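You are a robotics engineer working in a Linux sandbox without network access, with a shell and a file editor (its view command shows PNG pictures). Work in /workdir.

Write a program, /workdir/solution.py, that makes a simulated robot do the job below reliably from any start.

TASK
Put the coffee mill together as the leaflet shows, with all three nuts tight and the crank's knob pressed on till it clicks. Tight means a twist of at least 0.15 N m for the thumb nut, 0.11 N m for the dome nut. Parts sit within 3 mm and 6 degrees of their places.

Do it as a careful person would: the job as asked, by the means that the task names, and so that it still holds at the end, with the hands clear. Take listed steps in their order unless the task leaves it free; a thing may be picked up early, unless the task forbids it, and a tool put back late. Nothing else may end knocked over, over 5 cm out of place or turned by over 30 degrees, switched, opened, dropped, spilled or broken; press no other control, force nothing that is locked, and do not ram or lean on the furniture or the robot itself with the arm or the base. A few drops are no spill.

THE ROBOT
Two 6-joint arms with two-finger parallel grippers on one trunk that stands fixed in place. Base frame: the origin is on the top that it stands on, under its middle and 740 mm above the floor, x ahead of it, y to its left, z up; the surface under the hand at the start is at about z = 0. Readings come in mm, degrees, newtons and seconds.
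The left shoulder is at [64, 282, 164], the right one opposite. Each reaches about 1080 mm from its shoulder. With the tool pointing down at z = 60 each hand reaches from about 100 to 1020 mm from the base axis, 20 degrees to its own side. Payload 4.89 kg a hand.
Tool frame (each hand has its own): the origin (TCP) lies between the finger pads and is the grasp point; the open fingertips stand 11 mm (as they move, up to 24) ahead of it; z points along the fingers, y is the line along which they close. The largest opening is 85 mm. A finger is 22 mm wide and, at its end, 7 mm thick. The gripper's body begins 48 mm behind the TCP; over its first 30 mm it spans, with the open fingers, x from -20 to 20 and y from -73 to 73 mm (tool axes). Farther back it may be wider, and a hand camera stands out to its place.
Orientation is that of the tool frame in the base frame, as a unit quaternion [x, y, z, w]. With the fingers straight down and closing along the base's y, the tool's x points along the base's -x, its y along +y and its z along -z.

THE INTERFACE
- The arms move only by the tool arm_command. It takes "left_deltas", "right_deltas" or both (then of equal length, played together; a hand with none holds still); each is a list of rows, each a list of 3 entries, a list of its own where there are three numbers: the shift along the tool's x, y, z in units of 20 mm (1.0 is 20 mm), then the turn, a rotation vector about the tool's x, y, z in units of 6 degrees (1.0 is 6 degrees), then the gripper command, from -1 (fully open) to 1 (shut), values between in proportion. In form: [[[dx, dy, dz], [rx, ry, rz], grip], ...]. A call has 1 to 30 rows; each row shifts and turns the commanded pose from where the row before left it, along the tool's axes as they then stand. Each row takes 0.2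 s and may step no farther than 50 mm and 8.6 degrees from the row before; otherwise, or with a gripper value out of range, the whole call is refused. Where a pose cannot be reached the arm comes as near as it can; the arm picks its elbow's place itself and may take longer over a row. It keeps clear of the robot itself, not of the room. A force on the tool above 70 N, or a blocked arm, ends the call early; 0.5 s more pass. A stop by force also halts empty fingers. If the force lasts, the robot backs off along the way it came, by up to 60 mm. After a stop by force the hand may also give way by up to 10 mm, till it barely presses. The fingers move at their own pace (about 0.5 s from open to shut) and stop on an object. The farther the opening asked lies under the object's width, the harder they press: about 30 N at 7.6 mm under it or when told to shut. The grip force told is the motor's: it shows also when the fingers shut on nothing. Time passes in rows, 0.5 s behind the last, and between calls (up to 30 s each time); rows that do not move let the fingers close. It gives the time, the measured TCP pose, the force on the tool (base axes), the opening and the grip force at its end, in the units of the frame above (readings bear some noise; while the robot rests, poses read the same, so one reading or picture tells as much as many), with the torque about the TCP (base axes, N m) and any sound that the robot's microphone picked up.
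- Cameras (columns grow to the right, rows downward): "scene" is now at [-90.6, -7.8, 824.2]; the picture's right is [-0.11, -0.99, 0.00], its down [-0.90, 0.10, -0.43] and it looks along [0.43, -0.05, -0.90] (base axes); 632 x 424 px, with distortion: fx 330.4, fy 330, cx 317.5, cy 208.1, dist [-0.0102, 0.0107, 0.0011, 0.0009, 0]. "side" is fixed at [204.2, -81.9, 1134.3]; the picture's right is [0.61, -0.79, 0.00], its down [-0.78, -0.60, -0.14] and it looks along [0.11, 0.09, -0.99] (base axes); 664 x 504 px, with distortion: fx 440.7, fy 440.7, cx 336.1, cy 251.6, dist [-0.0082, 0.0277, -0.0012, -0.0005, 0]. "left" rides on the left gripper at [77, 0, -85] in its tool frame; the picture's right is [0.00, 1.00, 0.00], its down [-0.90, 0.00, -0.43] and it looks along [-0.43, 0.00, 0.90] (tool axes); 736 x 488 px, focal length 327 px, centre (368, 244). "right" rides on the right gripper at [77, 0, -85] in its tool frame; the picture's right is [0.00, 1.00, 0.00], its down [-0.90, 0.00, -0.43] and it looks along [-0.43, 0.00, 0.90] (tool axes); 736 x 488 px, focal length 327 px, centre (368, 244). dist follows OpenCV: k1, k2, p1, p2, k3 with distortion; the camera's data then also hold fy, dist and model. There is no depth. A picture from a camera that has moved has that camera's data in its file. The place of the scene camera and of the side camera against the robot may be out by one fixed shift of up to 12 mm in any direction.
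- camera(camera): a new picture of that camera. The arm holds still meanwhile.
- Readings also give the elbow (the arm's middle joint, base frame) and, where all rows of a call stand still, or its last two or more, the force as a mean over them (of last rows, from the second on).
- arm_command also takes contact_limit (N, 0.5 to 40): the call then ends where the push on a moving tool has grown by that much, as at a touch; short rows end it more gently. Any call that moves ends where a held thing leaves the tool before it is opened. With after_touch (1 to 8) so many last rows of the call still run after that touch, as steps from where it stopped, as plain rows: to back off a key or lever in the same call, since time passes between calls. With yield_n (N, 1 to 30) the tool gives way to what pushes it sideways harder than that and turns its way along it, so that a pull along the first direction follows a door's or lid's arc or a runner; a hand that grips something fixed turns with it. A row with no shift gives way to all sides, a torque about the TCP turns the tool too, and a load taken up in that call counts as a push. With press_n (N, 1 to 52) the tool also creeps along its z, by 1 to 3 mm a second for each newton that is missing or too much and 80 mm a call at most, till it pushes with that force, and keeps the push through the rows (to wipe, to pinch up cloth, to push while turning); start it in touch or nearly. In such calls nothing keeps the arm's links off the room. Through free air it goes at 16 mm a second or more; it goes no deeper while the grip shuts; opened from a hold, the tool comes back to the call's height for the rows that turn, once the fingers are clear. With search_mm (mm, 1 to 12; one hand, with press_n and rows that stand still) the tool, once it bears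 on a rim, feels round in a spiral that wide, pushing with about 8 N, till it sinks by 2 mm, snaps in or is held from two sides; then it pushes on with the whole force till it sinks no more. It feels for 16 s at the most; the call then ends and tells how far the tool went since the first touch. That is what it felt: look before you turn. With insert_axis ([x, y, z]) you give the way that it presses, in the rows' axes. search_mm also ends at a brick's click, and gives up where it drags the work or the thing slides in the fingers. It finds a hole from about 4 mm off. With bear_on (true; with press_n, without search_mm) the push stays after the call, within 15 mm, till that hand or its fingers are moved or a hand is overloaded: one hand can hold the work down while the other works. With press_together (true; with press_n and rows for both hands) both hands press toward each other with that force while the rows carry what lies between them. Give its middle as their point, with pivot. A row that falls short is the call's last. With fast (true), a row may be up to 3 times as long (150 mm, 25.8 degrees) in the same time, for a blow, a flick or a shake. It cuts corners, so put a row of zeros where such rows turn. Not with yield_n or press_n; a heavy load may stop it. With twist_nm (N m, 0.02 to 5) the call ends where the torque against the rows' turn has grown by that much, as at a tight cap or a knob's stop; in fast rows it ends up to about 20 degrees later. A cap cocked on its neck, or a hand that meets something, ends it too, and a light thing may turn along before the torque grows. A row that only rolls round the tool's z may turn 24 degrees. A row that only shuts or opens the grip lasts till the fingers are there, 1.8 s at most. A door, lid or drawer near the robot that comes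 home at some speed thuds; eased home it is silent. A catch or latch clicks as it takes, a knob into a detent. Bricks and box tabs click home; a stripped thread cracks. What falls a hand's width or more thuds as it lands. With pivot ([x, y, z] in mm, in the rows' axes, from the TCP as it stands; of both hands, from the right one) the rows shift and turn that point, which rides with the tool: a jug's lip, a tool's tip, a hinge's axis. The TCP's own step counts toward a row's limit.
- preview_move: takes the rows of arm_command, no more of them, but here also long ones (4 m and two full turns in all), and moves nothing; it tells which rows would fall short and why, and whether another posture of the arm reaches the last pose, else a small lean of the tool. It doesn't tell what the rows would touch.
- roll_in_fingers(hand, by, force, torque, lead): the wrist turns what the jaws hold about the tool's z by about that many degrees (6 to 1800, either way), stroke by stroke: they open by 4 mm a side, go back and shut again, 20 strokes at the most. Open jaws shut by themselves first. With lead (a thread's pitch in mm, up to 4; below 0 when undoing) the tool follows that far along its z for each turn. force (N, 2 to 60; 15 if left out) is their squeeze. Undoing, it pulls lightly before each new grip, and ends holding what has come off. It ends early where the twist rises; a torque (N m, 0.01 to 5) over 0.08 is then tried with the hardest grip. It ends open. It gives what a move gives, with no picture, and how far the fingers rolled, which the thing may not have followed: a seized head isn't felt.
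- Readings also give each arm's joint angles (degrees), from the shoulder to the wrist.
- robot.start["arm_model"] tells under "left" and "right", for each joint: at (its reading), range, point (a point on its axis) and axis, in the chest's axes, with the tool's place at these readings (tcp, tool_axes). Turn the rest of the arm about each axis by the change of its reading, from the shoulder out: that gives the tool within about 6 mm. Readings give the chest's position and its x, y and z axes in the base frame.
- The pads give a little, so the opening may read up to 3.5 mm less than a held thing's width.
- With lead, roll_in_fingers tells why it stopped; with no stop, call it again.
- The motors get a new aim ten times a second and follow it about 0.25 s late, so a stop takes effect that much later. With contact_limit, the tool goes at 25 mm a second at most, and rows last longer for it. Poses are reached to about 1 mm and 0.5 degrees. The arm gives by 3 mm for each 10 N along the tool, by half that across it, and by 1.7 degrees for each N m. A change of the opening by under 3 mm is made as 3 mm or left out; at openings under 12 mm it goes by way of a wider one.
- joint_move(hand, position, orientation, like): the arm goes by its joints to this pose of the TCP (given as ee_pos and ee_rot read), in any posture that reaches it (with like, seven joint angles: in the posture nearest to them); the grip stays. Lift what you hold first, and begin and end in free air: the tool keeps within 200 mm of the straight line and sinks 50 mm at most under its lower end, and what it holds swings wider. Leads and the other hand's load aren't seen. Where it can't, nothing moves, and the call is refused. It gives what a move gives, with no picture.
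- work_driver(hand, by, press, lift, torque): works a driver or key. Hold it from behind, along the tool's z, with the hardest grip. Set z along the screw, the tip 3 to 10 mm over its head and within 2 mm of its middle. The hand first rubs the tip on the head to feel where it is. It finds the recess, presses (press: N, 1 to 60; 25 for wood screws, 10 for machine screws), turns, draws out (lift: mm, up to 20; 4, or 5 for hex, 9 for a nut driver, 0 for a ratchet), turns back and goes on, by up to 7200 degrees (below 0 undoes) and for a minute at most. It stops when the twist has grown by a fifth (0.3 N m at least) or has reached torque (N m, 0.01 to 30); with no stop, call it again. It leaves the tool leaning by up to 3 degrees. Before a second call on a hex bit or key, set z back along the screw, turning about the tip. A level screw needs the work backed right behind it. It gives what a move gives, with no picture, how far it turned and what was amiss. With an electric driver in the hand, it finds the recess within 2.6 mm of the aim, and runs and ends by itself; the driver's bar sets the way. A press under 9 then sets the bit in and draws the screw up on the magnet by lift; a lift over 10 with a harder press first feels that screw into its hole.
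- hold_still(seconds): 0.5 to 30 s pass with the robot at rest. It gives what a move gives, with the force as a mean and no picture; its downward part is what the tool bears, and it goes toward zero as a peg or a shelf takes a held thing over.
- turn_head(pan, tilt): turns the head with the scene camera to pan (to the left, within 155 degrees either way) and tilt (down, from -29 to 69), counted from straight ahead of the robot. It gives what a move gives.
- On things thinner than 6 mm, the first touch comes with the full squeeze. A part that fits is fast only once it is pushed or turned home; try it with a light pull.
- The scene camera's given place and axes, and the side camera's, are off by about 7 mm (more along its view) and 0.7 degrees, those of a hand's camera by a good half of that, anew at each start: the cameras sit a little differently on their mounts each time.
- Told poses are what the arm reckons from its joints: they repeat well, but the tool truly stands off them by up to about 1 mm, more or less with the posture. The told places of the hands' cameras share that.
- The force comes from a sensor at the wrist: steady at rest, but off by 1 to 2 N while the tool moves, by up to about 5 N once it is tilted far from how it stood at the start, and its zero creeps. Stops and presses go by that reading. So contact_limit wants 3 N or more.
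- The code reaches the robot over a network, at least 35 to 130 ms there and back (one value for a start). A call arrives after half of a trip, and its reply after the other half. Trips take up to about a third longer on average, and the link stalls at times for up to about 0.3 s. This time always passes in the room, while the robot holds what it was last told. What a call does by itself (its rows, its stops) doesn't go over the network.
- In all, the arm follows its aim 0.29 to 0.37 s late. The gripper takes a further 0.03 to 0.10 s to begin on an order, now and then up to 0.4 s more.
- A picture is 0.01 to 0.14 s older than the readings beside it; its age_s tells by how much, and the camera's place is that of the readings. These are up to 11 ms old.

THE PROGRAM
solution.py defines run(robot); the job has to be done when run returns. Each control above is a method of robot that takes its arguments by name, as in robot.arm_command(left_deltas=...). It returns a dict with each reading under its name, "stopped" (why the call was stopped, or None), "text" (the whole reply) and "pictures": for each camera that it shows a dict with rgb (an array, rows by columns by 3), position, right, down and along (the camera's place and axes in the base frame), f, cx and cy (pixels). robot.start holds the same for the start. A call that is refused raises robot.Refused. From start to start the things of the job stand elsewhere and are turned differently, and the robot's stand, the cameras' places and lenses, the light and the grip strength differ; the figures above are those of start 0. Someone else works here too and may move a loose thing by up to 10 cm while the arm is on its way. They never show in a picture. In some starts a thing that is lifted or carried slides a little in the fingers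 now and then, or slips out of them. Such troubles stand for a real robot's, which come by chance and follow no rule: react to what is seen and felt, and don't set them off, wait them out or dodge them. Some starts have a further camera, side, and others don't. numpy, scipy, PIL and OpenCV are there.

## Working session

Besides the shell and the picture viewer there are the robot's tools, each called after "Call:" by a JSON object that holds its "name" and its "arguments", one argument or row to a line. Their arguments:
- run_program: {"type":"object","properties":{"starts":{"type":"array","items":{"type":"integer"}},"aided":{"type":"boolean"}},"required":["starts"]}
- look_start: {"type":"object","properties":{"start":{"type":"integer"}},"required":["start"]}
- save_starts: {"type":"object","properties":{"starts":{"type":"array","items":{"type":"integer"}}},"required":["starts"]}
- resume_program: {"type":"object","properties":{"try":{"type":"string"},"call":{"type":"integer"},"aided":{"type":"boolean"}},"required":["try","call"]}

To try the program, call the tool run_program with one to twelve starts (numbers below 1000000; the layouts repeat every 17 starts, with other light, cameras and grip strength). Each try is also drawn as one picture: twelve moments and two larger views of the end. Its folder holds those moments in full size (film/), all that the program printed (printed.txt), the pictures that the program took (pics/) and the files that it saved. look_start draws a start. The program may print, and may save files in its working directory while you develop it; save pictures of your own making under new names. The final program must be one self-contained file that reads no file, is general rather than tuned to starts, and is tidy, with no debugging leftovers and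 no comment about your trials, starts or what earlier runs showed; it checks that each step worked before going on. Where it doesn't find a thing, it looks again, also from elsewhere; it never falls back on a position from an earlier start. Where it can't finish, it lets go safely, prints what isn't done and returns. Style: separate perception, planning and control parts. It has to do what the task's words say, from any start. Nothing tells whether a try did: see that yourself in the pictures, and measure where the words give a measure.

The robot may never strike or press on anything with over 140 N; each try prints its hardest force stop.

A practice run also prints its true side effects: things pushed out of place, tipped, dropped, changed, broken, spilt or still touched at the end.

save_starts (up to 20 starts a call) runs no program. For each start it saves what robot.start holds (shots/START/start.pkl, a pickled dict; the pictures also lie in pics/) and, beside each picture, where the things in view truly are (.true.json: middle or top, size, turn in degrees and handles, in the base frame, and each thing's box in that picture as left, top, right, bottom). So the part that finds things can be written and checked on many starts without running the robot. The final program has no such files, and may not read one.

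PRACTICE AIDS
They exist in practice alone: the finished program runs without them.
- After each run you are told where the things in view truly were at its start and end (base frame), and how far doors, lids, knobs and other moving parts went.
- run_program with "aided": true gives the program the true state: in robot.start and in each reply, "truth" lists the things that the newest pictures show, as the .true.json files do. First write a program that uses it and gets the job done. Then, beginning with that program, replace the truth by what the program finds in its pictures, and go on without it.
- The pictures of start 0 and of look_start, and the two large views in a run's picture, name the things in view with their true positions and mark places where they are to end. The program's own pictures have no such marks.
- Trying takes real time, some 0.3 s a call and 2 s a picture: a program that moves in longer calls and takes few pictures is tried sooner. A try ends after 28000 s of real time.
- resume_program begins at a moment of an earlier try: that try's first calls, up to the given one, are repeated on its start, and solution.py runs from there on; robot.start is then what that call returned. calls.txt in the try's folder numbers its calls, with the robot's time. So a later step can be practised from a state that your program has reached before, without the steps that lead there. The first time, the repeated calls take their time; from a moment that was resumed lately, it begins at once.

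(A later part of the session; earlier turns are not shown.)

```bash
cd /workdir && cat src/70_job.py
```

```text
class Seat(typing.NamedTuple):
    """Where a part goes: its poses in the frame of its `base`, the grasps for it and the heights to look from."""
    poses: list
    grasps: list
    looks: tuple = ()
    base: Kind = CASE


def spun(pose, angles=range(0, 360, 15)):
    return [pose @ turn("z", angle) for angle in angles]


SEATS = {
    DRAWER: Seat([shift(0, -18, 15)], [Grasp(wall.turned(), -20, 0, 2) for wall in DRAWER.pinches[:2]]),
    SHAFT: Seat(spun(shift(z=62)), [Grasp(SHAFT.pinches[0])], (34,)),
    RING: Seat(spun(shift(z=79.5), (0, 180)), [Grasp(RING.pinches[0], -21, 0, -9)], (112, 20)),
    HOPPER: Seat(spun(shift(z=86.5), (-20, 0, 20, 160, 180, 200)), [Grasp(p) for p in HOPPER.pinches], (106, 26)),
    BRIDGE: Seat(spun(shift(z=130), (0, 180)), [Grasp(BRIDGE.pinches[0])], (64, 24)),
    THUMB_NUT: Seat(spun(shift(55, 0, 139)), [Grasp(THUMB_NUT.pinches[0])], (28, 16)),
    BUSH: Seat(spun(shift(z=139)), [Grasp(BUSH.pinches[0])], (54,)),
    WHEEL: Seat(spun(shift(z=148)), [Grasp(WHEEL.pinches[0])], (45,)),
    CRANK: Seat([flat_pose(0, 0, 90, 156)], [Grasp(CRANK.pinches[0]), Grasp(CRANK.pinches[0].turned())], (38, 27)),
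    DOME_NUT: Seat(spun(shift(z=168)), [Grasp(DOME_NUT.pinches[0])], (28, 17)),
    KNOB: Seat(spun(shift(85, 0, 10)), [Grasp(KNOB.pinches[0])], (34, 23), CRANK),
}
STUDS = [SEATS[THUMB_NUT]._replace(poses=spun(shift(x, 0, 139))) for x in (55, -55)]
CRANK_HOLDS = [Grasp(Pinch((85, 0, 1), 20, 9, 180 + swing, slack=22, cost=abs(swing) / 60), lean, 2, 6)
               for swing in (0, 14, -14) for lean in (58, 66)]
CRANK_TURNS = [Grasp(CRANK.pinches[1]), Grasp(CRANK.pinches[1].turned())]


def drawer_lane(case_pose):
    """Where the drawer is held before the case, and the shifts that the hand makes from there."""
    steps = [(0, 82, 0), (44, -15, 50), (-44, -15, 50), (44, 55, 0), (-44, 55, 0)]
    return [(case_pose @ shift(0, -138, 16), 0.0)], [case_pose[:3, :3] @ step for step in steps]


class Assembly(Workshop):
    """The leaflet's steps."""

    def calibrate(self):
        """Learns how each hand's camera sits, from the case seen at three turns of the wrist."""
        case = self.one(CASE)
        for arm in self.arms:
            pictures = self.look_round(arm, (*case.pose[:2, 3], 210))
            calibrate_on_fingers(pictures)
            self.spot_mill(pictures, 8)
            pose = calibrate_on_solid(pictures, CASE.solid, case.pose, self.scenery([case]))
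            case.local = flat_pose(*pose[:2, 3], yaw_of(pose), pose[2, 3])

    def spot_mill(self, pictures, within=4):
        """Measures where the mill stands and, once the crank is on, which way that points."""
        case, crank = self.one(CASE), self.one(CRANK)
        if not (self.spot(case, pictures, within) or self.spot(case, pictures, 14)):
            raise Lost(case, "is no longer in its place")
        if crank.holder is case:
            match = Match([(CRANK.solid, crank.pose)], crank.pose, pictures, self.scenery([crank]))
            known = copy.copy(match).refine((0.3, 0.3, 0.3, 0, 0, 2)).rate()
            match.scan(0, 0, 0, 0, 0, np.arange(-180, 180, 1.5)).refine((0.3, 0.3, 0.3, 0, 0, 2)).rate()
            match = match if match.support > known.support + 0.12 else known
            crank.local = flat_pose(0, 0, yaw_of(inverse(case.pose) @ match.pose), crank.local[2, 3])

    def inspect(self):
        """Measures the mill from above."""
        picture = self.hover((*self.one(CASE).pose[:2, 3], 250)).look()
        self.spot_mill([picture], 8)
        return picture

    # -- case and drawer ------------------------------------------------------

    def choose_stand(self):
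        """A pose for the case at which the mill can be built, and the parts that have to make way first."""
        case = self.one(CASE)
        loose = [thing for thing in self.things if thing is not case]
        movable = functools.cache(lambda thing: self.errand(thing, loose).within_reach())
        for pose, in_the_way in itertools.islice(stands(case, loose, self.room(self.things)), 600):
            room = self.room(in_the_way + [case, self.one(DRAWER)])
            reaches = self.reaches(room)
            works = [Stop([(pose @ place, 0.0) for place in SEATS[kind].poses[::3]], room, reaches)
                     .holds(SEATS[kind].grasps[0]) for kind in (RING, THUMB_NUT, KNOB)]
            if any(sum(min(hold[0] for hold in holds) < 1.5 for holds in work.values()) < 2 for work in works):
                continue
            places, way = drawer_lane(pose)
            lane = Stop(places, room, reaches, way)
            if not any(hold[0] < 1.5 for grasp in SEATS[DRAWER].grasps
                       for holds in lane.holds(grasp).values() for hold in holds):
                continue
            mill = [Thing(CASE, pose)] + [Thing(kind, pose @ SEATS[kind].poses[0]) for kind in (HOPPER, CRANK)]
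            in_the_way += [thing for thing in loose if thing not in in_the_way
                           and np.linalg.norm(thing.pose[:2, 3] - pose[:2, 3]) < 190
                           and not self.errand(thing, self.things, mill).within_reach()]
            if all(map(movable, in_the_way)) and (np.allclose(pose, case.footing) or self.case_move(pose, in_the_way)):
                return pose, in_the_way
        raise StepFailed("there is no place for the case with room for the drawer before it")

    def case_move(self, pose, without=()):
        errand = self.errand(self.one(CASE), without)
        return cheapest_transfer(errand.here, errand.stop([(pose, 0.0)]), CASE.grasps[:12])

    def place_case(self):
        """Stands the case where both hands reach it, with a free lane before its opening."""
        case = self.one(CASE)
        pose, in_the_way = self.choose_stand()
        self.reserved = [Thing(CASE, pose), Thing(DRAWER, pose @ shift(y=-138))]
        for thing in in_the_way:
            self.move_aside(thing)
        if not np.allclose(pose, case.footing):
            plan = self.case_move(pose)
            if plan is None:
                raise StepFailed("no hand can move the case")
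            self.carry(case, plan)
            self.inspect()

    def fit_drawer(self):
        """Slides the drawer most of the way in by its side wall, then pushes it home by its knob."""
        case, drawer, seat = self.one(CASE), self.one(DRAWER), SEATS[DRAWER]
        if drawer.holder is not case:
            self.slide_drawer(case, drawer, seat)
        reaches = self.reaches(self.room())
        pushes = [(arm, [case.pose @ tool_pose((0, y, 32), yaw, lean) @ shift(z=-Gripper.tip(0))
                         for y in (drawer.local[1, 3] - 87, -93)])
                  for arm in self.arms for yaw, lean in ((-90, -20), (-90, -35), (90, 30))]
        efforts = [reaches[arm].effort(way + [raised(way[0], 60)])[0] + arm.parked for arm, way in pushes]
        arm, (start, end) = pushes[np.argmin(efforts + np.arange(len(pushes)) % 3)]
        self.travel(arm, start, 0)
        for _ in range(3):
            if arm.feel(end, force=10.0, step=3.0) or np.linalg.norm(arm.pose[:3, 3] - end[:3, 3]) < 5:
                break
        arm.move(shift(*case.pose[:3, 1] * -14) @ arm.aim, raised(start, 70))
        drawer.local = seat.poses[0]
        picture = arm.look()
        self.spot_mill([picture], 6)
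        match = Match([(DRAWER.solid, drawer.pose)], drawer.pose, [picture], self.scenery([drawer]))
        match.scan(0, np.arange(-50, 2.1, 1.0), 0, 0, 0, 0).refine((0.5, 2, 0.5, 0, 0, 0.5)).rate()
        out = -(inverse(drawer.pose) @ match.pose)[1, 3]
        if out > 2:
            drawer.local = drawer.local @ shift(y=-out)
            raise StepFailed(f"the drawer still stands {out:.0f} mm out")
        self.reserved = []

    def slide_drawer(self, case, drawer, seat):
        arm = self.fetch(drawer, seat.grasps, *drawer_lane(case.pose)).arm

        def at(y, z):
            return case.pose @ shift(0, y, z) @ inverse(drawer.local)

        self.travel(arm, at(-140, 22))
        for lift in (16, 17, 15):
            picture = arm.look()
            self.gauge_carried(arm, picture)
            self.spot_mill([picture])
            arm.feel(at(-140, lift), at(-135, lift))
            arm.feel(at(-132, lift), at(-58, lift), force=7.0)
            self.check_hold(arm)
            if (inverse(case.pose) @ drawer.pose)[1, 3] > -80:
                self.release(arm, case, case.pose @ shift(0, (inverse(case.pose) @ drawer.pose)[1, 3], 15))
                arm.move(shift(*case.pose[:3, :3] @ (0, -12, 40)) @ arm.aim)
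                return
            arm.move(at(-140, lift), at(-140, 22))
        raise StepFailed("the drawer does not go into its opening")

    # -- parts that are set on from above -------------------------------------

    def bring(self, thing, seat, costs=None):
        """Fetches the part and holds it over its seat; returns the arm and the chosen pose on the seat."""
        base = self.one(seat.base)
        places = [(base.pose @ pose, cost) for pose, cost in zip(seat.poses, costs or itertools.repeat(0.0))]
        plan = self.fetch(thing, seat.grasps, places, [(0, 0, seat.looks[0])])
        self.travel(plan.arm, raised(plan.goal, seat.looks[0]) @ inverse(thing.local))
        return plan.arm, inverse(base.pose) @ plan.goal

    def over(self, arm, seat, place, height):
        """The tool pose that holds the part at a height over its seat."""
        return raised(self.one(seat.base).pose @ place, height) @ inverse(self.load(arm).local)

    def standoff(self, arm, seat, place):
        """How far the held part is above its seat."""
        self.check_hold(arm)
        return (inverse(self.one(seat.base).pose @ place) @ self.load(arm).pose)[2, 3]

    def measure(self, arm, pictures=(), strict=False):
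        """Measures the held part and the mill; with `strict`, a part that has slid has to be taken anew."""
        picture = arm.look()
        slid = self.gauge_carried(arm, picture)
        self.spot_mill([*pictures, picture])
        if slid and strict:
            raise StepFailed(f"the {self.load(arm).kind.name} has slid in the fingers")
        return picture

    def lower(self, arm, seat, place, pictures=(), strict=False):
        """Lowers the part, correcting at each height to look from, till it meets something; returns its standoff."""
        for upper, under in zip(seat.looks, seat.looks[1:] + (-6,)):
            self.measure(arm, pictures, strict)
            if not arm.feel(self.over(arm, seat, place, upper - 2), self.over(arm, seat, place, under), force=4.0):
                break
        return self.standoff(arm, seat, place)

    def leave(self, arm, thing, pose):
        """Lets go of a part that sits on the mill, and checks in a picture that it stays."""
        case = self.one(CASE)
        thing.hand_to(case, pose)
        arm.jaws(arm.grasp.opening)
        arm.move(raised(arm.aim, 60))
        picture = arm.look()
        self.spot_mill([picture])
        match = Match([(thing.kind.solid, thing.pose)], thing.pose, [picture], self.scenery([thing]))
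        if match.scan(*[np.arange(-2, 2.1, 1.0)] * 2, 0, 0, 0, 0).rate().support < 0.15 and match.share > 0.2:
            thing.hand_to(None)
            raise Lost(thing, "has not stayed in its place")

    def fit(self, kind, seat=None, costs=None):
        """Sets a part on its seat; where it hangs up, feels round for the way down, and else tries anew."""
        thing, seat = self.one(kind), seat or SEATS[kind]
        arm, place = self.bring(thing, seat, costs)
        for attempt, swing in enumerate((0, 0, 15, -15) if kind is CRANK else (0, 0, 0)):
            aim = place @ turn("z", swing)
            gap = self.lower(arm, seat, aim)
            if gap > 2.5:
                arm.press(10, search_mm=2 + min(attempt, 2))
                gap = self.standoff(arm, seat, aim)
            if -5 < gap < 2.5 + attempt:
                return self.leave(arm, thing, self.one(CASE).pose @ aim)
            arm.move(raised(arm.aim, max(0, seat.looks[0] - gap)))
        raise StepFailed(f"the {kind.name} stays {gap:.0f} mm above its seat")

    def fit_crank(self):
        """Sets the crank on the shaft's square, pointing sideways so that a hand can hold it later."""
        case, shaft = self.one(CASE), self.one(SHAFT)
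        arm = min(self.arms, key=lambda arm: arm.parked)
        pictures = self.look_round(arm, (*case.pose[:2, 3], 190))
        self.spot_mill(pictures)
        angle = square_angle(case.pose @ SEATS[SHAFT].poses[0], pictures, self.scenery())
        poses = [flat_pose(0, 0, angle + quarter, 156) for quarter in range(0, 360, 90)]
        costs = [0.0 if self.crank_holds(case.pose @ pose) else 3.0 for pose in poses]
        self.fit(CRANK, SEATS[CRANK]._replace(poses=poses), costs)

    def crank_holds(self, pose):
        """The ways, best first, as (cost, arm, grasp), to hold the crank while the other hand turns the dome nut."""
        room, found = self.room(self.group(self.one(CASE))), []
        reaches = self.reaches(room)
        for arm, grasp in itertools.product(self.arms, CRANK_HOLDS):
            turner = self.other(arm).kinematics
            joints = turner.solve(tool_pose((*pose[:2, 3], 205), 90 * turner.side))
            if joints is not None and room.crowding([pose @ grasp.tool], grasp.opening)[0] < np.inf:
                sweep = np.vstack([turner.links(np.r_[joints[:5], spin]) for spin in range(-160, 161, 20)])
                tool = pose @ grasp.tool
                cost = max(Reach(arm.kinematics, sweep, room).effort([tool])[0],
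                           reaches[arm].effort([tool, raised(tool, 50)])[0])
                found.append((cost + grasp.cost - CRANK_HOLDS[0].cost, arm, grasp))
        return sorted((hold for hold in found if hold[0] < 2.8), key=lambda hold: hold[0])

    def turn_crank(self, angle):
        """Turns the crank by its arm till it points along `angle` in the case's frame."""
        case, crank = self.one(CASE), self.one(CRANK)
        for _ in range(5):
            left = wrap(angle - yaw_of(crank.local))
            if abs(left) < 1.2:
                return
            reaches = self.reaches(self.room())
            arcs = [(arm, grasp, *reaches[arm].stretch([crank.pose @ turn("z", part) @ grasp.tool
                                                        for part in np.linspace(0, left, 2 + int(abs(left) / 7))]))
                    for arm in self.arms for grasp in CRANK_TURNS]
            arm, grasp, count, _ = max(arcs, key=lambda arc: arc[2] - (arc[3] + 0.5 * arc[0].parked) / 10)
            self.travel(arm, raised(crank.pose @ grasp.tool, 55), grasp.opening)
            self.spot_mill([arm.look()])
            self.grip(arm, crank, grasp, 50)
            parts = np.linspace(0, wrap(angle - yaw_of(crank.local)), 2 + int(abs(left) / 7))[:count]
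            arm.play([crank.pose @ turn("z", part) @ inverse(crank.pose) @ arm.aim for part in parts])
            crank.local = crank.local @ turn("z", parts[-1])
            arm.jaws(grasp.opening)
            arm.move(raised(arm.aim, 70))
            self.spot_mill([arm.look()])
        raise StepFailed("the crank does not come to point as the leaflet shows")

    # -- nuts and knob --------------------------------------------------------

    def start_nut(self, arm, nut, seat, place):
        """Sets the held nut on its stud and turns it under a light push till a light pull shows that it has caught."""
        for attempt in range(3):
            first = self.measure(arm, strict=True)
            swing = -Arm.STROKE / 2 - arm.wound
            arm.spin(swing, 0)
            place, free = place @ turn("z", -swing), arm.force[2]
            gap = self.lower(arm, seat, place, [first], strict=True)
            if attempt:
                arm.press(6, search_mm=2)
            axis = flat_pose(*nut.pose[:2, 3])
            arm.press(4, [axis @ turn("z", -part) @ inverse(axis) @ arm.aim for part in np.linspace(0, Arm.STROKE, 40)])
            self.check_hold(arm)
            place, seated = place @ turn("z", -Arm.STROKE), arm.pose
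            arm.move(raised(seated, 2.5))
            if arm.force[2] < free - 2.5:
                arm.move(seated)
                return nut.hand_to(self.one(CASE))
            arm.move(raised(seated, seat.looks[0] - gap))
        raise StepFailed(f"the {nut.kind.name} does not catch on its thread")

    def tighten(self, arm, nut, seat, torque):
        """Runs down a nut that the fingers are at, in long strokes while it turns freely, and tightens it."""
        grasp = arm.grasp = seat.grasps[0]

        def centred():
            return nut.pose @ turn("z", tool_yaw(arm.aim) - tool_yaw(nut.pose)) @ grasp.tool

        for _ in range(10):
            nut.local = flat_pose(*nut.local[:2, 3], z=nut.local[2, 3])
            arm.spin(-Arm.STROKE / 2 - arm.wound, grasp.width + 10, centred())
            free = arm.spin(Arm.STROKE, 0, twist_nm=0.06)
            if arm.gap < grasp.width - 6:
                nut.hand_to(None)
                raise Lost(nut, "has come off its stud")
            nut.local[2, 3] = max(seat.poses[0][2, 3], nut.local[2, 3] - (arm.wound + Arm.STROKE / 2) / 360)
            if not free:
                break
        arm.spin(-75 - arm.wound, grasp.width + 10, centred())
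        for _ in range(4):
            arm.roll(1800, force=15, torque=torque, lead=1.0)
            if "torque asked" in arm.text:
                return self.leave(arm, nut, self.one(CASE).pose @ seat.poses[0])
        raise StepFailed(f"the {nut.kind.name} does not come tight")

    def fit_thumb_nut(self, seat):
        case = self.one(CASE)
        nut = min((thing for thing in self.things if thing.kind is THUMB_NUT and thing.holder is None),
                  key=lambda thing: np.linalg.norm((case.pose @ seat.poses[0] - thing.pose)[:2, 3]))
        arm, place = self.bring(nut, seat)
        self.start_nut(arm, nut, seat, place)
        self.tighten(arm, nut, seat, 0.22)

    def fit_dome_nut(self):
        """One hand keeps the crank from turning while the other screws the nut on."""
        case, crank, nut, seat = self.one(CASE), self.one(CRANK), self.one(DOME_NUT), SEATS[DOME_NUT]
        if not self.crank_holds(crank.pose):
            swings = (swing for swing in sorted(range(-180, 180, 15), key=abs)
                      if all(self.crank_holds(crank.pose @ turn("z", swing + play)) for play in (-4, 4)))
            self.turn_crank(yaw_of(crank.local) + next(swings, 0))
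        holds = self.crank_holds(crank.pose)
        if not holds:
            raise StepFailed("no hand can hold the crank")
        _, holder, grasp = holds[0]
        arm = self.other(holder)
        plan = self.fetch(nut, seat.grasps, [(case.pose @ pose, 0.0) for pose in seat.poses], [(0, 0, 100)], [arm])
        place = inverse(case.pose) @ plan.goal
        self.travel(arm, self.over(arm, seat, place, 60))
        self.measure(arm, strict=True)
        self.travel(holder, raised(crank.pose @ grasp.tool, 45), grasp.opening)
        self.grip(holder, crank, grasp, 40)
        self.travel(arm, self.over(arm, seat, place, seat.looks[0]), alone=False)
        self.start_nut(arm, nut, seat, place)
        self.tighten(arm, nut, seat, 0.17)
        self.travel(arm, arm.parking, alone=False)
        holder.jaws(grasp.opening)

    def fit_knob(self):
        """Presses the knob on the crank's pin, ever harder, till it clicks."""
        knob, seat = self.one(KNOB), SEATS[KNOB]
        arm, place = self.bring(knob, seat)
        self.lower(arm, seat, place, strict=True)
        for force in range(12, 53, 8):
            arm.press(force)
            clicked = arm.heard("click")
            self.standoff(arm, seat, place)
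            arm.look()
            if clicked:
                break
        self.leave(arm, knob, self.one(CRANK).pose @ place)
```

```bash
cd /workdir && cat dev/lg.sh; dev/lg.sh 013 1 206 334 260 | cut -c1-260
```

```text
#!/bin/bash
# lg.sh run start from to : compact log
grep -vE "camera|Traceback|File |\^\^|~~|^    [a-z]" runs/$1_start$2/log.txt | awk -v a=$3 -v b=$4 '{n=substr($1,2)+0; if(n>=a&&n<=b) print}' | sed -e "s/ M ([^)]*)//; s/ True//; s/-0.00/0/g; s/0.00/0/g; s/.contact_limit./cl/; s/stopped in row/ROW/; s/(right hand)//; s/(left hand)//; s/the force on the tool changed by as much.*/touch/; s/arm_ //; s/ | *$//" | cut -c1-${5:-190}
[206 500s]     spot case change (0.09 0.13 -0.18 0 0 0.01) at (336.0 -70.1 -0.6) sup 0.72/1.00
[206 500s]     LEAVE setting wheel sup 0.72/1.00 0.68/0.92 crank -52.0
[206 500s] CHECKPOINT wheel
[207 503s] r 10  pos (335.9 -70.1 189.7) F (-0.3 -0.2 -0.1) gap 84.9
[209 507s] r 15  pos (335.9 -70.1 190.0) F (0.0 0.7 -0.6) gap 84.9
[211 511s] r 15  pos (335.8 -70.1 189.8) F (-0.1 0.1 0.0) gap 85.2
[212 511s]     spot case change (-0.35 -0.06 0.38 0 0 -0.03) at (335.7 -70.2 -0.2) sup 0.71/1.00
[212 511s]     SQUARE -18.0
[212 511s] TAKE crank left cost 5.0 lean 0 touch 7.0 yaw -52>60 from (99 211 0) to (310 66 0) cpu 38
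[213 525s] r 20  pos (417.8 -460.2 380.0) F (0.4 0.5 -0.3) gap 84.9
[214 530s] l 19  pos (137.4 163.1 70.8) F (0.7 0.9 -0.5) gap 33.2
[215 530s]     spot crank change (0.49 1.04 -0.08 0 0 0.25) at (99.9 211.7 -0.1) sup 0.79/1.00
[216 533s] l 10 {cl: 8.0} pos (136.8 165.2 26.2) F (-0.8 0.6 0.1) gap 33.2
[217 534s] l 1  pos (136.8 165.2 26.2) F (-0.8 1.1 0.0) gap 13.9
[218 534s]     gauge_gripped crank None change (-0.12 -0.32 0 0 0 -0.30) at (99.9 212.6 -0.7) sup 0.77/0.75
[219 539s] l 21  pos (341.6 115.4 51.5) F (-0.7 0.8 -1.3) gap 13.9
[220 539s]     gauge_carried crank False change (-0.01 0.07 0.28 0 -0.05 0.04) at (312.5 63.5 24.6) sup 0.78/0.75 0.78/0.74
[221 542s] l 7 {cl: 4.0} pos (340.7 116.6 26.2) F (-0.4 1.8 0.7) gap 13.9 | ROW 7 : touch
[222 543s] l 1  pos (340.8 116.6 26.1) F (-0.3 1.2 -0.4) gap 32.9
[222 543s] TAKE crank left cost 1.3 lean 0.0 touch 7.0 yaw 60>64 from (310 66 0) to (336 -70 156) cpu 39
[223 545s] l 7  pos (324.2 89.1 70.6) F (0.3 1.2 -1.1) gap 32.9
[224 545s]     spot crank change (1.25 -0.64 0.03 0 0 -0.05) at (311.4 65.0 0.0) sup 0.79/1.00
[225 548s] l 10 {cl: 8.0} pos (324.3 88.8 26.2) F (0.4 1.0 -0.2) gap 32.9
[226 549s] l 1  pos (324.3 88.8 26.2) F (-0.2 1.0 0.0) gap 13.9
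[227 549s]     gauge_gripped crank None change (0.26 0.01 0 0 0 -0.01) at (311.2 64.4 -0.3) sup 0.74/0.75
[228 553s] l 13  pos (349.4 -45.7 219.9) F (0.1 1.2 -2.0) gap 13.9
[229 553s]     gauge_carried crank False change (0.01 -0.02 -0.01 0 -0.17 -0.03) at (337.8 -71.3 193.3) sup 0.76/0.75 0.77/0.74
[229 553s]     spot case change (0.11 -0.48 -0.45 0 0 0.01) at (335.8 -70.7 -0.7) sup 0.73/0.99
[230 555s] l 3 {cl: 4.0} pos (348.1 -45.5 208.8) F (0.9 0.6 -1.0) gap 13.9
[231 555s]     gauge_carried crank False change (-0.05 -0.05 0.06 0 -0.10 -0.07) at (336.7 -70.9 182.4) sup 0.78/0.73 0.79/0.74
[231 555s]     spot case change (-0.09 0.18 0.05 0 0 -0.02) at (335.7 -70.5 -0.6) sup 0.75/0.99
[232 557s] l 8 {cl: 4.0} pos (348.2 -45.3 193.6) F (-0.1 1.1 -1.6) gap 13.9 | ROW 6 : touch
[232 557s]     STANDOFF crank 12.0
[233 575s] l 3 {'press_n': 10, 'insert_axis': '(0 0 1.00)', 'search_mm': 2} pos (346.8 -45.7 183.6) F (3.2 0.7 6.1) gap 13.9 | the left tool went since the first touch: [-0.9, -0.2, -0.3]
[233 575s]     STANDOFF crank 2.3
[234 577s] l 1  pos (346.8 -45.7 183.5) F (0.2 0.3 -0.6) gap 32.9
[235 578s] l 3  pos (345.2 -45.2 240.0) F (-0.7 1.1 -0.9) gap 32.9
[236 578s]     spot case change (0.39 0.33 -0.13 0 0 -0.20) at (336.1 -70.2 -0.7) sup 0.68/0.99
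[236 578s]     LEAVE crank sup 0.57/0.96 0.58/0.96 0.58/0.96 crank 161.6
[236 578s] CHECKPOINT crank
[236 578s] TAKE dome nut right cost 2.5 lean 0.0 touch 8.0 yaw 32>67 from (219 -198 0) to (336 -70 167) cpu 42
[237 584s] l 19  pos (420.4 459.2 382.0) F (0.5 1.1 -0.9) gap 32.9
[238 589s] r 18  pos (220.1 -198.5 63.0) F (0.4 0.1 -0.3) gap 44.3
[239 589s]     spot dome nut change (-1.58 1.60 0.01 0 0 0) at (217.4 -196.4 0.0) sup 0.55/1.00
[240 592s] r 9 {cl: 8.0} pos (217.5 -196.5 24.5) F (0.3 0.8 -0.4) gap 44.0
[241 593s] r 1  pos (217.5 -196.5 24.5) F (-0.1 0.1 -0.3) gap 24.8
[242 593s]     gauge_gripped dome nut None change (-0.25 -0.04 0 0 0 0) at (218.3 -196.4 0.6) sup 0.47/0.66
[243 597s] r 13  pos (335.8 -70.4 250.1) F (-0.1 0.3 -0.7) gap 24.8
[244 597s]     gauge_carried dome nut False change (0.06 0.19 0.05 0 0 0) at (336.3 -70.2 226.1) sup 0.67/0.66 0.70/0.66
[244 597s]     spot case change (-0.17 0.36 0.52 0 0 0.14) at (335.9 -69.8 -0.2) sup 0.69/0.99
[245 602s] r 16  pos (417.5 -460.1 380.0) F (-0.6 0.8 -0.5) gap 24.8
[246 607s] l 23  pos (382.8 20.2 210.3) F (-0.3 2.1 -1.7) gap 41.9
[247 610s] l 10 {cl: 8.0} pos (382.4 20.7 164.6) F (-0.5 2.5 -0.7) gap 41.9
[248 611s] l 1  pos (382.5 20.9 164.6) F (0.1 2.8 -0.9) gap 20.1
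[249 615s] r 17  pos (335.9 -70.4 218.6) F (-0.2 0.0 -1.0) gap 24.8
[250 615s]     gauge_carried dome nut False change (0.06 -0.01 0 0 -0.01 0) at (336.3 -70.2 194.4) sup 0.46/0.66 0.51/0.66
[250 615s]     spot case change (-0.11 -0.34 -0.01 0 0 -0.07) at (335.8 -70.1 -0.2) sup 0.67/0.98
[251 618s] r 8  pos (336.0 -70.3 218.3) F (0.3 0.2 -1.0) gap 24.8
[252 618s]     gauge_carried dome nut False change (0.02 0 0.03 0 -0.01 0) at (336.3 -70.5 194.2) sup 0.48/0.66 0.53/0.65
[252 618s]     spot case change (-0.11 -0.02 0.16 0 0 0.19) at (335.7 -70.2 -0.1) sup 0.64/1.00
[253 621s] r 3 {cl: 4.0} pos (335.8 -70.2 208.9) F (-0.4 0.2 -1.0) gap 24.8
[254 621s]     gauge_carried dome nut False change (0.08 -0.07 0.08 0 -0.01 0) at (336.2 -70.4 184.7) sup 0.59/0.66 0.63/0.67
[254 621s]     spot case change (-0.14 0.04 0.16 0 0 0.10) at (335.5 -70.1 0.1) sup 0.63/1.00
[255 623s] r 6 {cl: 4.0} pos (335.4 -70.1 200.5) F (-0.2 -0.1 0.5) gap 24.8 | ROW 5 : touch
[255 623s]     STANDOFF dome nut 7.8
[256 630s] r 30 {'press_n': 4, 'insert_axis': '(-0.01 0 1.00)'} pos (335.3 -70.4 199.6) F (-0.6 -1.5 2.9) gap 24.8
[257 633s] r 10 {'press_n': 4, 'insert_axis': '(-0.01 0 1.00)'} pos (335.6 -70.1 199.4) F (-0.5 -0.4 2.4) gap 24.8
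[258 634s] r 2  pos (335.6 -70.1 199.4) F (-0.1 0.2 -3.2) gap 24.8
[259 635s] r 2  pos (335.5 -68.4 214.3) F (3.6 6.4 -13.1) gap 24.8
[260 635s]     gauge_carried dome nut False change (0 0.02 0 0 0 0) at (336.1 -68.6 190.1) sup 0.56/0.66 0.60/0.66
[260 635s]     spot case change (-0.28 -0.49 -0.38 0 0 -0.39) at (335.3 -70.6 -0.3) sup 0.61/0.97
[261 640s] r 16  pos (335.1 -69.4 218.5) F (0.1 -0.4 -1.0) gap 24.8
[262 640s]     gauge_carried dome nut False change (0.27 0.12 0.19 0 0 0) at (336.2 -70.0 194.2) sup 0.59/0.66 0.61/0.67
[262 640s]     spot case change (0.26 -0.08 -0.16 0 0 0.28) at (335.5 -70.7 -0.5) sup 0.59/1.00
[263 642s] r 3 {cl: 4.0} pos (335.2 -70.7 211.8) F (-0.1 -0.3 -0.1) gap 24.8
[264 642s]     gauge_carried dome nut False change (0.10 0.04 0.06 0 0 0) at (335.8 -70.9 187.2) sup 0.62/0.66 0.63/0.68
[264 642s]     spot case change (-0.06 0.15 0.08 0 0 0.04) at (335.5 -70.5 -0.4) sup 0.60/1.00
[265 645s] r 6 {cl: 4.0} pos (334.4 -70.1 202.0) F (-0.3 -0.5 0.4) gap 24.8 | ROW 5 : touch
[265 645s]     STANDOFF dome nut 9.5
[266 662s] r 3 {'press_n': 6, 'insert_axis': '(0 0.01 1.00)', 'search_mm': 2} pos (333.9 -70.5 202.0) F (3.3 2.8 3.5) gap 24.8 | the right tool went since the first touch: [-0.7, -0.5, -0.1]
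[267 669s] r 30 {'press_n': 4, 'insert_axis': '(-0.01 0 1.00)'} pos (334.4 -70.2 201.1) F (2.1 2.2 1.5) gap 24.8
[268 672s] r 10 {'press_n': 4, 'insert_axis': '(-0.01 0 1.00)'} pos (334.1 -70.3 200.9) F (4.6 2.5 3.1) gap 24.8
[269 673s] r 2  pos (334.0 -70.5 200.9) F (4.2 3.3 -4.0) gap 24.8
[270 674s] r 2  pos (334.1 -70.6 200.8) F (3.4 2.7 1.2) gap 24.8
[271 678s] r 16  pos (333.4 -70.8 199.4) F (0.3 0.2 -0.3) gap 36.3
[272 684s] r 16 {'twist_nm': 0.06} pos (333.7 -71.3 198.9) F (2.4 0.5 0.0) gap 24.8
[273 688s] r 16  pos (333.5 -70.8 198.4) F (-0.3 0.4 -0.7) gap 36.3
[274 693s] r 16 {'twist_nm': 0.06} pos (333.6 -71.0 198.0) F (2.0 0.5 -0.4) gap 24.8
[275 697s] r 16  pos (333.7 -70.9 197.7) F (-0.4 -0.3 -0.5) gap 36.3
[276 703s] r 16 {'twist_nm': 0.06} pos (334.0 -71.1 197.2) F (2.2 -0.5 0.1) gap 24.8
[277 707s] r 16  pos (333.2 -71.0 196.2) F (0.0 -0.1 -0.9) gap 36.3
[278 712s] r 16 {'twist_nm': 0.06} pos (334.0 -71.3 196.0) F (2.8 0.5 -0.2) gap 24.8
[279 716s] r 16  pos (332.9 -70.8 196.0) F (-0.2 -0.1 -0.6) gap 36.3
[280 718s] r 16 {'twist_nm': 0.06} pos (332.9 -70.7 196.2) F (0.5 0.4 0.3) gap 24.8 | ROW 3 : the torque grew by the amount asked; the commanded pose is now the measured one
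[281 720s] r 6  pos (335.1 -70.4 197.5) F (-0.7 0.0 -0.2) gap 36.3
[282 770s] roll r 0 {'by': 1800, 'force': 15, 'torque': 0.17, 'lead': 1.0} pos (335.7 -69.8 197.5) F (-0.7 -0.1 -0.2) gap 37.2 | fingers rolled: 411.0 / strokes: 7 / stopped: the twist at the wrist rose to the torque asked for
[283 771s] r 1  pos (335.7 -69.8 197.5) F (-0.5 0.0 0.1) gap 44.3
[284 772s] r 3  pos (335.5 -69.7 257.6) F (0.1 0.1 -0.7) gap 44.3
[285 772s]     spot case change (0.12 -0.12 0.15 0 0 -0.10) at (335.6 -70.7 -0.2) sup 0.69/1.00
[285 772s]     LEAVE dome nut sup 0.68/0.67 0.68/0.67 0.48/1.00 crank 159.8
[286 777s] r 16  pos (420.8 -459.5 378.8) F (-0.7 0.3 -0.6) gap 44.3
[287 779s] l 1  pos (383.8 21.8 169.6) F (0.2 2.3 -1.9) gap 42.5
[287 779s] CHECKPOINT dome
[288 780s] l 3  pos (382.4 21.4 264.9) F (0.2 1.7 -2.2) gap 42.8
[289 787s] l 29  pos (354.2 -34.2 231.3) F (0.6 1.0 -0.4) gap 32.5
[289 787s] TROUBLE the left arm stopped on its way: it fell short
[290 789s] l 7  pos (355.3 -33.5 236.4) F (-0.8 1.0 -1.0) gap 32.9
[291 789s]     spot case change (0.29 -0.25 0.13 0 0 -0.12) at (335.9 -70.9 -0.1) sup 0.77/1.00
[292 793s] l 11 {cl: 8.0} pos (354.7 -33.3 182.3) F (-0.2 0.9 -0.2) gap 32.5
[293 794s] l 1  pos (354.8 -33.3 182.4) F (-0.3 1.1 0.3) gap 13.9
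[294 797s] l 11  pos (377.2 -76.5 182.6) F (-5.1 1.4 -0.1) gap 13.9
[295 799s] l 1  pos (376.9 -76.7 182.6) F (-0.2 1.3 -0.4) gap 32.9
[296 800s] l 3  pos (377.8 -76.1 253.1) F (0.5 0.5 -1.0) gap 32.9
[297 800s]     spot case change (-0.18 0.26 -0.45 0 0 -0.06) at (335.7 -70.7 -0.6) sup 0.76/1.00
[297 800s] CHECKPOINT turn
[297 800s] TAKE knob right cost 4.4 lean 24 touch 15.0 yaw 120>135 from (332 -372 11) to (330 -275 0) cpu 53
[298 807s] l 20  pos (420.7 459.5 378.6) F (-0.1 0.9 -0.6) gap 32.9
[299 813s] r 23  pos (314.5 -340.2 77.0) F (1.6 2.6 -2.8) gap 50.5
[300 813s]     spot knob change (0.28 -0.25 0.01 0 0 0.23) at (332.8 -372.4 11.2) sup 0.56/1.00
[301 816s] r 11 {cl: 8.0} pos (314.0 -339.8 26.7) F (1.1 2.3 -1.9) gap 50.5
[302 818s] r 1  pos (314.0 -339.7 26.8) F (1.1 2.7 -1.7) gap 31.6
[303 818s]     gauge_gripped knob None change (-0.02 0.31 -0.03 0 0 0) at (333.3 -372.6 11.5) sup 0.36/0.90
[304 822s] r 19  pos (336.7 -280.1 64.6) F (-1.1 -0.5 -0.2) gap 31.6
[305 822s]     gauge_carried knob False change (-0.15 -0.03 -0.05 0 -0.01 0) at (330.4 -274.3 25.7) sup 0.48/0.90 0.52/0.90
[306 825s] r 7 {cl: 4.0} pos (336.9 -281.2 40.0) F (-0.4 -1.0 0.9) gap 31.6 | ROW 7 : touch
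[307 826s] r 1  pos (336.8 -281.2 39.9) F (-0.7 -0.8 0.1) gap 49.6
[307 826s] TAKE knob right cost 1.0 lean 0.0 touch 15.0 yaw 135>127 from (330 -275 0) to (420 -83 165) cpu 54
[308 829s] r 10  pos (330.1 -274.8 87.3) F (-0.3 -0.5 0.1) gap 49.6
[309 829s]     spot knob change (0.17 -0.25 0.01 0 0 0) at (330.5 -275.4 0.0) sup 0.67/1.00
[310 832s] r 11 {cl: 8.0} pos (330.5 -275.8 41.3) F (0.0 -0.3 -0.2) gap 49.6
[311 834s] r 1  pos (330.5 -275.8 41.3) F (0.2 -0.3 0.0) gap 31.6
[312 834s]     gauge_gripped knob None change (0.74 0.08 0 0 0 0) at (330.9 -275.8 0.5) sup 0.55/0.89
[313 838s] r 14  pos (419.0 -82.6 242.0) F (0.2 -0.4 -0.7) gap 31.6
[314 838s]     gauge_carried knob False change (-0.04 0 -0.02 0 -0.02 0) at (419.2 -82.8 201.1) sup 0.62/0.89 0.62/0.90
[314 838s]     spot case change (-1.12 0.44 -0.08 0 0 0.39) at (334.6 -70.2 -0.6) sup 0.63/1.00
[315 840s] r 3 {cl: 4.0} pos (417.9 -82.3 229.9) F (-0.1 0.4 -0.4) gap 31.6
[316 840s]     gauge_carried knob False change (-0.03 0.06 -0.05 0 0 0) at (418.1 -82.4 189.1) sup 0.60/0.90 0.60/0.90
[316 840s]     spot case change (-0.02 0.12 0.13 0 0 -0.06) at (334.5 -70.1 -0.5) sup 0.64/1.00
[317 843s] r 7 {cl: 4.0} pos (419.7 -82.0 208.2) F (0.1 -0.3 1.1) gap 31.6 | ROW 7 : touch
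[317 843s]     STANDOFF knob 1.5
[318 844s] r 3 {'press_n': 12, 'insert_axis': '(0 0 1.00)'} pos (419.7 -82.2 207.7) F (1.8 -0.2 10.7) gap 31.6
[318 844s]     STANDOFF knob 1.0
[320 845s] r 3 {'press_n': 20, 'insert_axis': '(0 0 1.00)'} pos (419.9 -82.3 206.5) F (1.2 0.4 17.6) gap 31.6
[320 845s]     STANDOFF knob -0.2
[322 847s] r 3 {'press_n': 28, 'insert_axis': '(0 0.01 1.00)'} pos (421.0 -82.4 205.1) F (3.8 -0.3 25.7) gap 31.6 | heard: snap
[322 847s]     STANDOFF knob -1.6
[324 848s] r 3 {'press_n': 36, 'insert_axis': '(0 0.01 1.00)'} pos (421.1 -81.9 200.0) F (1.5 -0.5 27.4) gap 31.6
[324 848s]     STANDOFF knob -6.7
[326 850s] r 3 {'press_n': 44, 'insert_axis': '(0 0.01 1.00)'} pos (421.1 -81.6 190.4) F (1.1 -1.2 27.4) gap 31.3
[326 850s]     STANDOFF knob -16.3
[328 851s] r 3 {'press_n': 52, 'insert_axis': '(0 0.01 1.00)'} pos (421.2 -81.7 187.7) F (2.9 -1.4 47.8) gap 31.6
[328 851s]     STANDOFF knob -19.0
[330 854s] r 1  pos (420.3 -81.6 188.8) F (0.0 0.0 -0.8) gap 49.9
[331 855s] r 3  pos (418.4 -82.4 226.4) F (-0.3 0.1 -0.8) gap 49.9
[332 855s]     spot case change (0.02 -0.23 0.07 0 0 0.07) at (334.6 -70.3 -0.4) sup 0.65/1.00
[332 855s]     LEAVE knob sup 0.69/0.19 0.62/0.20 0.63/1.00 crank 89.8
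[332 855s] CHECKPOINT knob
[332 855s] CHECKPOINT turn2
[333 858s] r 8  pos (335.1 -71.0 249.4) F (-0.2 -0.4 -0.6) gap 49.9
[334 858s]     spot case change (0.81 0.06 0.42 0 0 -0.18) at (335.4 -70.3 -0.0) sup 0.67/1.00
```

```bash
cd /workdir && dev/lg.sh 013 4 40 200 200 | tail -50
```

```text
[40 90s] r 18 {cl: 10.0} pos (332.3 -62.2 53.1) F (2.6 1.5 0.2) gap 0.0
[41 91s] r 4  pos (379.9 -42.5 122.8) F (0.4 -0.3 -0.1) gap 0.0
[42 91s]     spot case change (-0.87 -0.70 0.22 0 0 0.16) at (236.4 -102.0 -0.8) sup 0.67/0.33
[42 91s] CHECKPOINT drawer
[42 91s] TAKE burr shaft right cost 2.7 lean -24 touch 21.6 yaw 45>15 from (179 -291 0) to (305 -225 0) cpu 11
[43 95s] r 1  pos (380.0 -42.4 163.1) F (0.3 0.0 -0.3) gap 0.0
[44 98s] r 12  pos (186.8 -283.5 161.6) F (0.6 -0.1 0.7) gap 33.9
[45 98s]     spot burr shaft change (-0.16 -0.26 -0.01 0 0 0) at (178.8 -291.3 -0.0) sup 0.61/1.00
[46 102s] r 15 {cl: 8.0} pos (185.3 -285.0 93.4) F (0.3 0.2 0.5) gap 33.9
[47 104s] r 1  pos (185.3 -285.0 93.4) F (0.7 -0.4 0.7) gap 12.0
[48 104s]     gauge_gripped burr shaft None change (-0.05 -0.30 -0.02 0 0 0) at (179.7 -292.1 0.2) sup 0.66/0.61
[49 107s] r 10  pos (314.0 -222.9 118.3) F (0.7 0.3 -1.1) gap 12.0
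[50 107s]     gauge_carried burr shaft False change (0.03 -0.04 0.03 0 -0.02 0) at (305.7 -226.5 24.9) sup 0.62/0.62 0.67/0.62
[51 109s] r 7 {cl: 4.0} pos (314.0 -222.3 93.5) F (0.5 -0.1 1.3) gap 12.0 | ROW 7 : touch
[52 110s] r 1  pos (314.0 -222.3 93.5) F (0.3 0.2 0.8) gap 33.9
[52 110s] TAKE burr shaft right cost 0.6 lean 0.0 touch 24.0 yaw 0>7 from (305 -225 0) to (236 -102 61) cpu 12
[53 114s] r 11  pos (304.8 -225.4 160.7) F (1.1 0.4 0.9) gap 33.9
[54 114s]     spot burr shaft change (0.88 -0.55 -0.02 0 0 0) at (306.0 -225.6 -0.0) sup 0.64/1.00
[55 118s] r 14 {cl: 8.0} pos (305.6 -225.1 96.8) F (0.7 0.9 1.0) gap 33.9
[56 119s] r 1  pos (305.5 -225.1 96.8) F (-0.3 0.4 0.9) gap 12.0
[57 119s]     gauge_gripped burr shaft None change (0.69 -0.31 0 0 0 0) at (305.5 -225.0 0.3) sup 0.69/0.83
[58 123s] r 14  pos (236.4 -102.0 192.1) F (0.4 0.0 -0.5) gap 12.0
[59 123s]     gauge_carried burr shaft False change (-0.03 0.07 -0.07 0 0.01 0) at (236.8 -101.9 96.1) sup 0.62/0.83 0.63/0.84
[59 123s]     spot case change (0.46 0.10 -0.29 0 0 -0.18) at (236.8 -101.9 -1.1) sup 0.78/0.84
[60 126s] r 9 {cl: 4.0} pos (236.4 -101.4 158.6) F (0.2 0.4 1.3) gap 12.0 | ROW 9 : touch
[60 126s]     STANDOFF burr shaft 1.0
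[61 127s] r 1  pos (236.4 -101.4 158.6) F (0.2 0.2 1.2) gap 33.9
[62 128s] r 3  pos (236.2 -101.8 219.2) F (0.0 0.3 0.4) gap 33.9
[63 128s]     spot case change (-0.09 0.10 0 0 0 0.07) at (236.7 -101.8 -1.1) sup 0.69/0.97
[63 128s]     LEAVE burr shaft sup 0.69/0.97 0.55/1.00 crank 8.0
[63 128s] CHECKPOINT shaft
[63 128s] TAKE ring burr right cost 2.8 lean -21 touch 7.2 yaw 43>112 from (492 -488 0) to (237 -102 78) cpu 13
[64 133s] r 18  pos (497.5 -482.2 71.1) F (-0.2 0.1 0.5) gap 72.0
[65 133s]     spot ring burr change (0.60 0.91 -0.04 0 0 0) at (492.6 -487.1 -0.0) sup 0.78/1.00
[66 136s] r 9 {cl: 8.0} pos (499.7 -480.3 29.5) F (0.5 0.3 1.0) gap 72.0
[67 138s] r 1  pos (499.7 -480.1 29.6) F (0.6 0.4 1.7) gap 52.0
[68 138s]     gauge_gripped ring burr None change (0.42 0.38 0.16 0 0 0) at (491.9 -487.1 0.0) sup 0.62/0.94
[68 138s] TROUBLE the right arm has no clear way to [233. -92. 220.]
```

```bash
cd /workdir && grep -n "TROUBLE\|CHECKPOINT" runs/013_start9/log.txt runs/013_start12/log.txt | cut -c1-200; cat dev/g_truth.py dev/common.py
```

```text
runs/013_start9/log.txt:19:[16 42s] CHECKPOINT cal
runs/013_start9/log.txt:36:[27 68s] CHECKPOINT case
runs/013_start9/log.txt:59:[43 103s] CHECKPOINT drawer
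runs/013_start9/log.txt:79:[54 121s] CHECKPOINT shaft
runs/013_start9/log.txt:103:[67 144s] CHECKPOINT ring
runs/013_start9/log.txt:128:[81 166s] CHECKPOINT hopper
runs/013_start9/log.txt:161:[99 214s] CHECKPOINT bridge
runs/013_start9/log.txt:192:[116 246s] TROUBLE the thumb nut has slid in the fingers
runs/013_start12/log.txt:19:[16 42s] CHECKPOINT cal
runs/013_start12/log.txt:50:[37 87s] CHECKPOINT case
runs/013_start12/log.txt:53:[38 94s] TROUBLE the right arm stopped on its way: it fell short
runs/013_start12/log.txt:76:[54 124s] CHECKPOINT drawer
runs/013_start12/log.txt:97:[66 144s] CHECKPOINT shaft
runs/013_start12/log.txt:121:[79 166s] CHECKPOINT ring
runs/013_start12/log.txt:146:[93 188s] CHECKPOINT hopper
runs/013_start12/log.txt:171:[107 210s] CHECKPOINT bridge
runs/013_start12/log.txt:202:[124 242s] TROUBLE the thumb nut has slid in the fingers
exec(open('dev/ev.py').read().split("if __name__")[0])
N={'coffee mill case':'case','grounds drawer':'drawer','burr shaft':'burr shaft','ring burr':'ring burr','copper hopper':'hopper','mill bridge':'bridge','nylon bush':'bush','setting wheel':'setting wheel','mill crank':'crank','thumb nut':'thumb nut','dome nut':'dome nut','crank knob':'knob'}
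for a in sys.argv[1:]:
    run,st=a.split(':'); E=load_events(run,st)
    for c,e in E.items():
        if 'after' not in e or not e['truth']: continue
        for (k,P,h),(_,B,_) in zip(placed(e),placed(e,'before')):
            if h==e['hand']:
                mid=apply(P,k.solid.middle); midb=apply(B,k.solid.middle); T=[t for t in e['truth'] if N.get(t['name'])==k.name]
                if not T: continue
                t=min(T,key=lambda t:np.linalg.norm(t['centre']-mid)); R=picture(e).tool[:3,:3]
                print(a,c,k.name.ljust(14),'true-before(tool)',np.round((t['centre']-midb)@R,1),'true-after(tool)',np.round((t['centre']-mid)@R,1),'tilt',t['tilt'],'gap',e['gap'])
import sys,pickle,json,glob,time,os
exec(open('dev/meas.py').read())
for f in sorted(glob.glob('src/[1-4]*.py')):
    if '10_' not in f: exec(compile(open(f).read(),f,'exec'))
from PIL import Image
def loadpic(png,mount,gap=85.2):
    d=json.load(open(png[:-4]+'.json')); d['rgb']=np.array(Image.open(png).convert('RGB')); return Picture(d,mount,gap)
def truth(st):
    T={}
    for f in glob.glob(f'shots/{st%17}/pics/*.true.json'):
        for t in json.load(open(f))['things']: T[(t['name'],tuple(t['centre']))]=t
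    return list(T.values())
```

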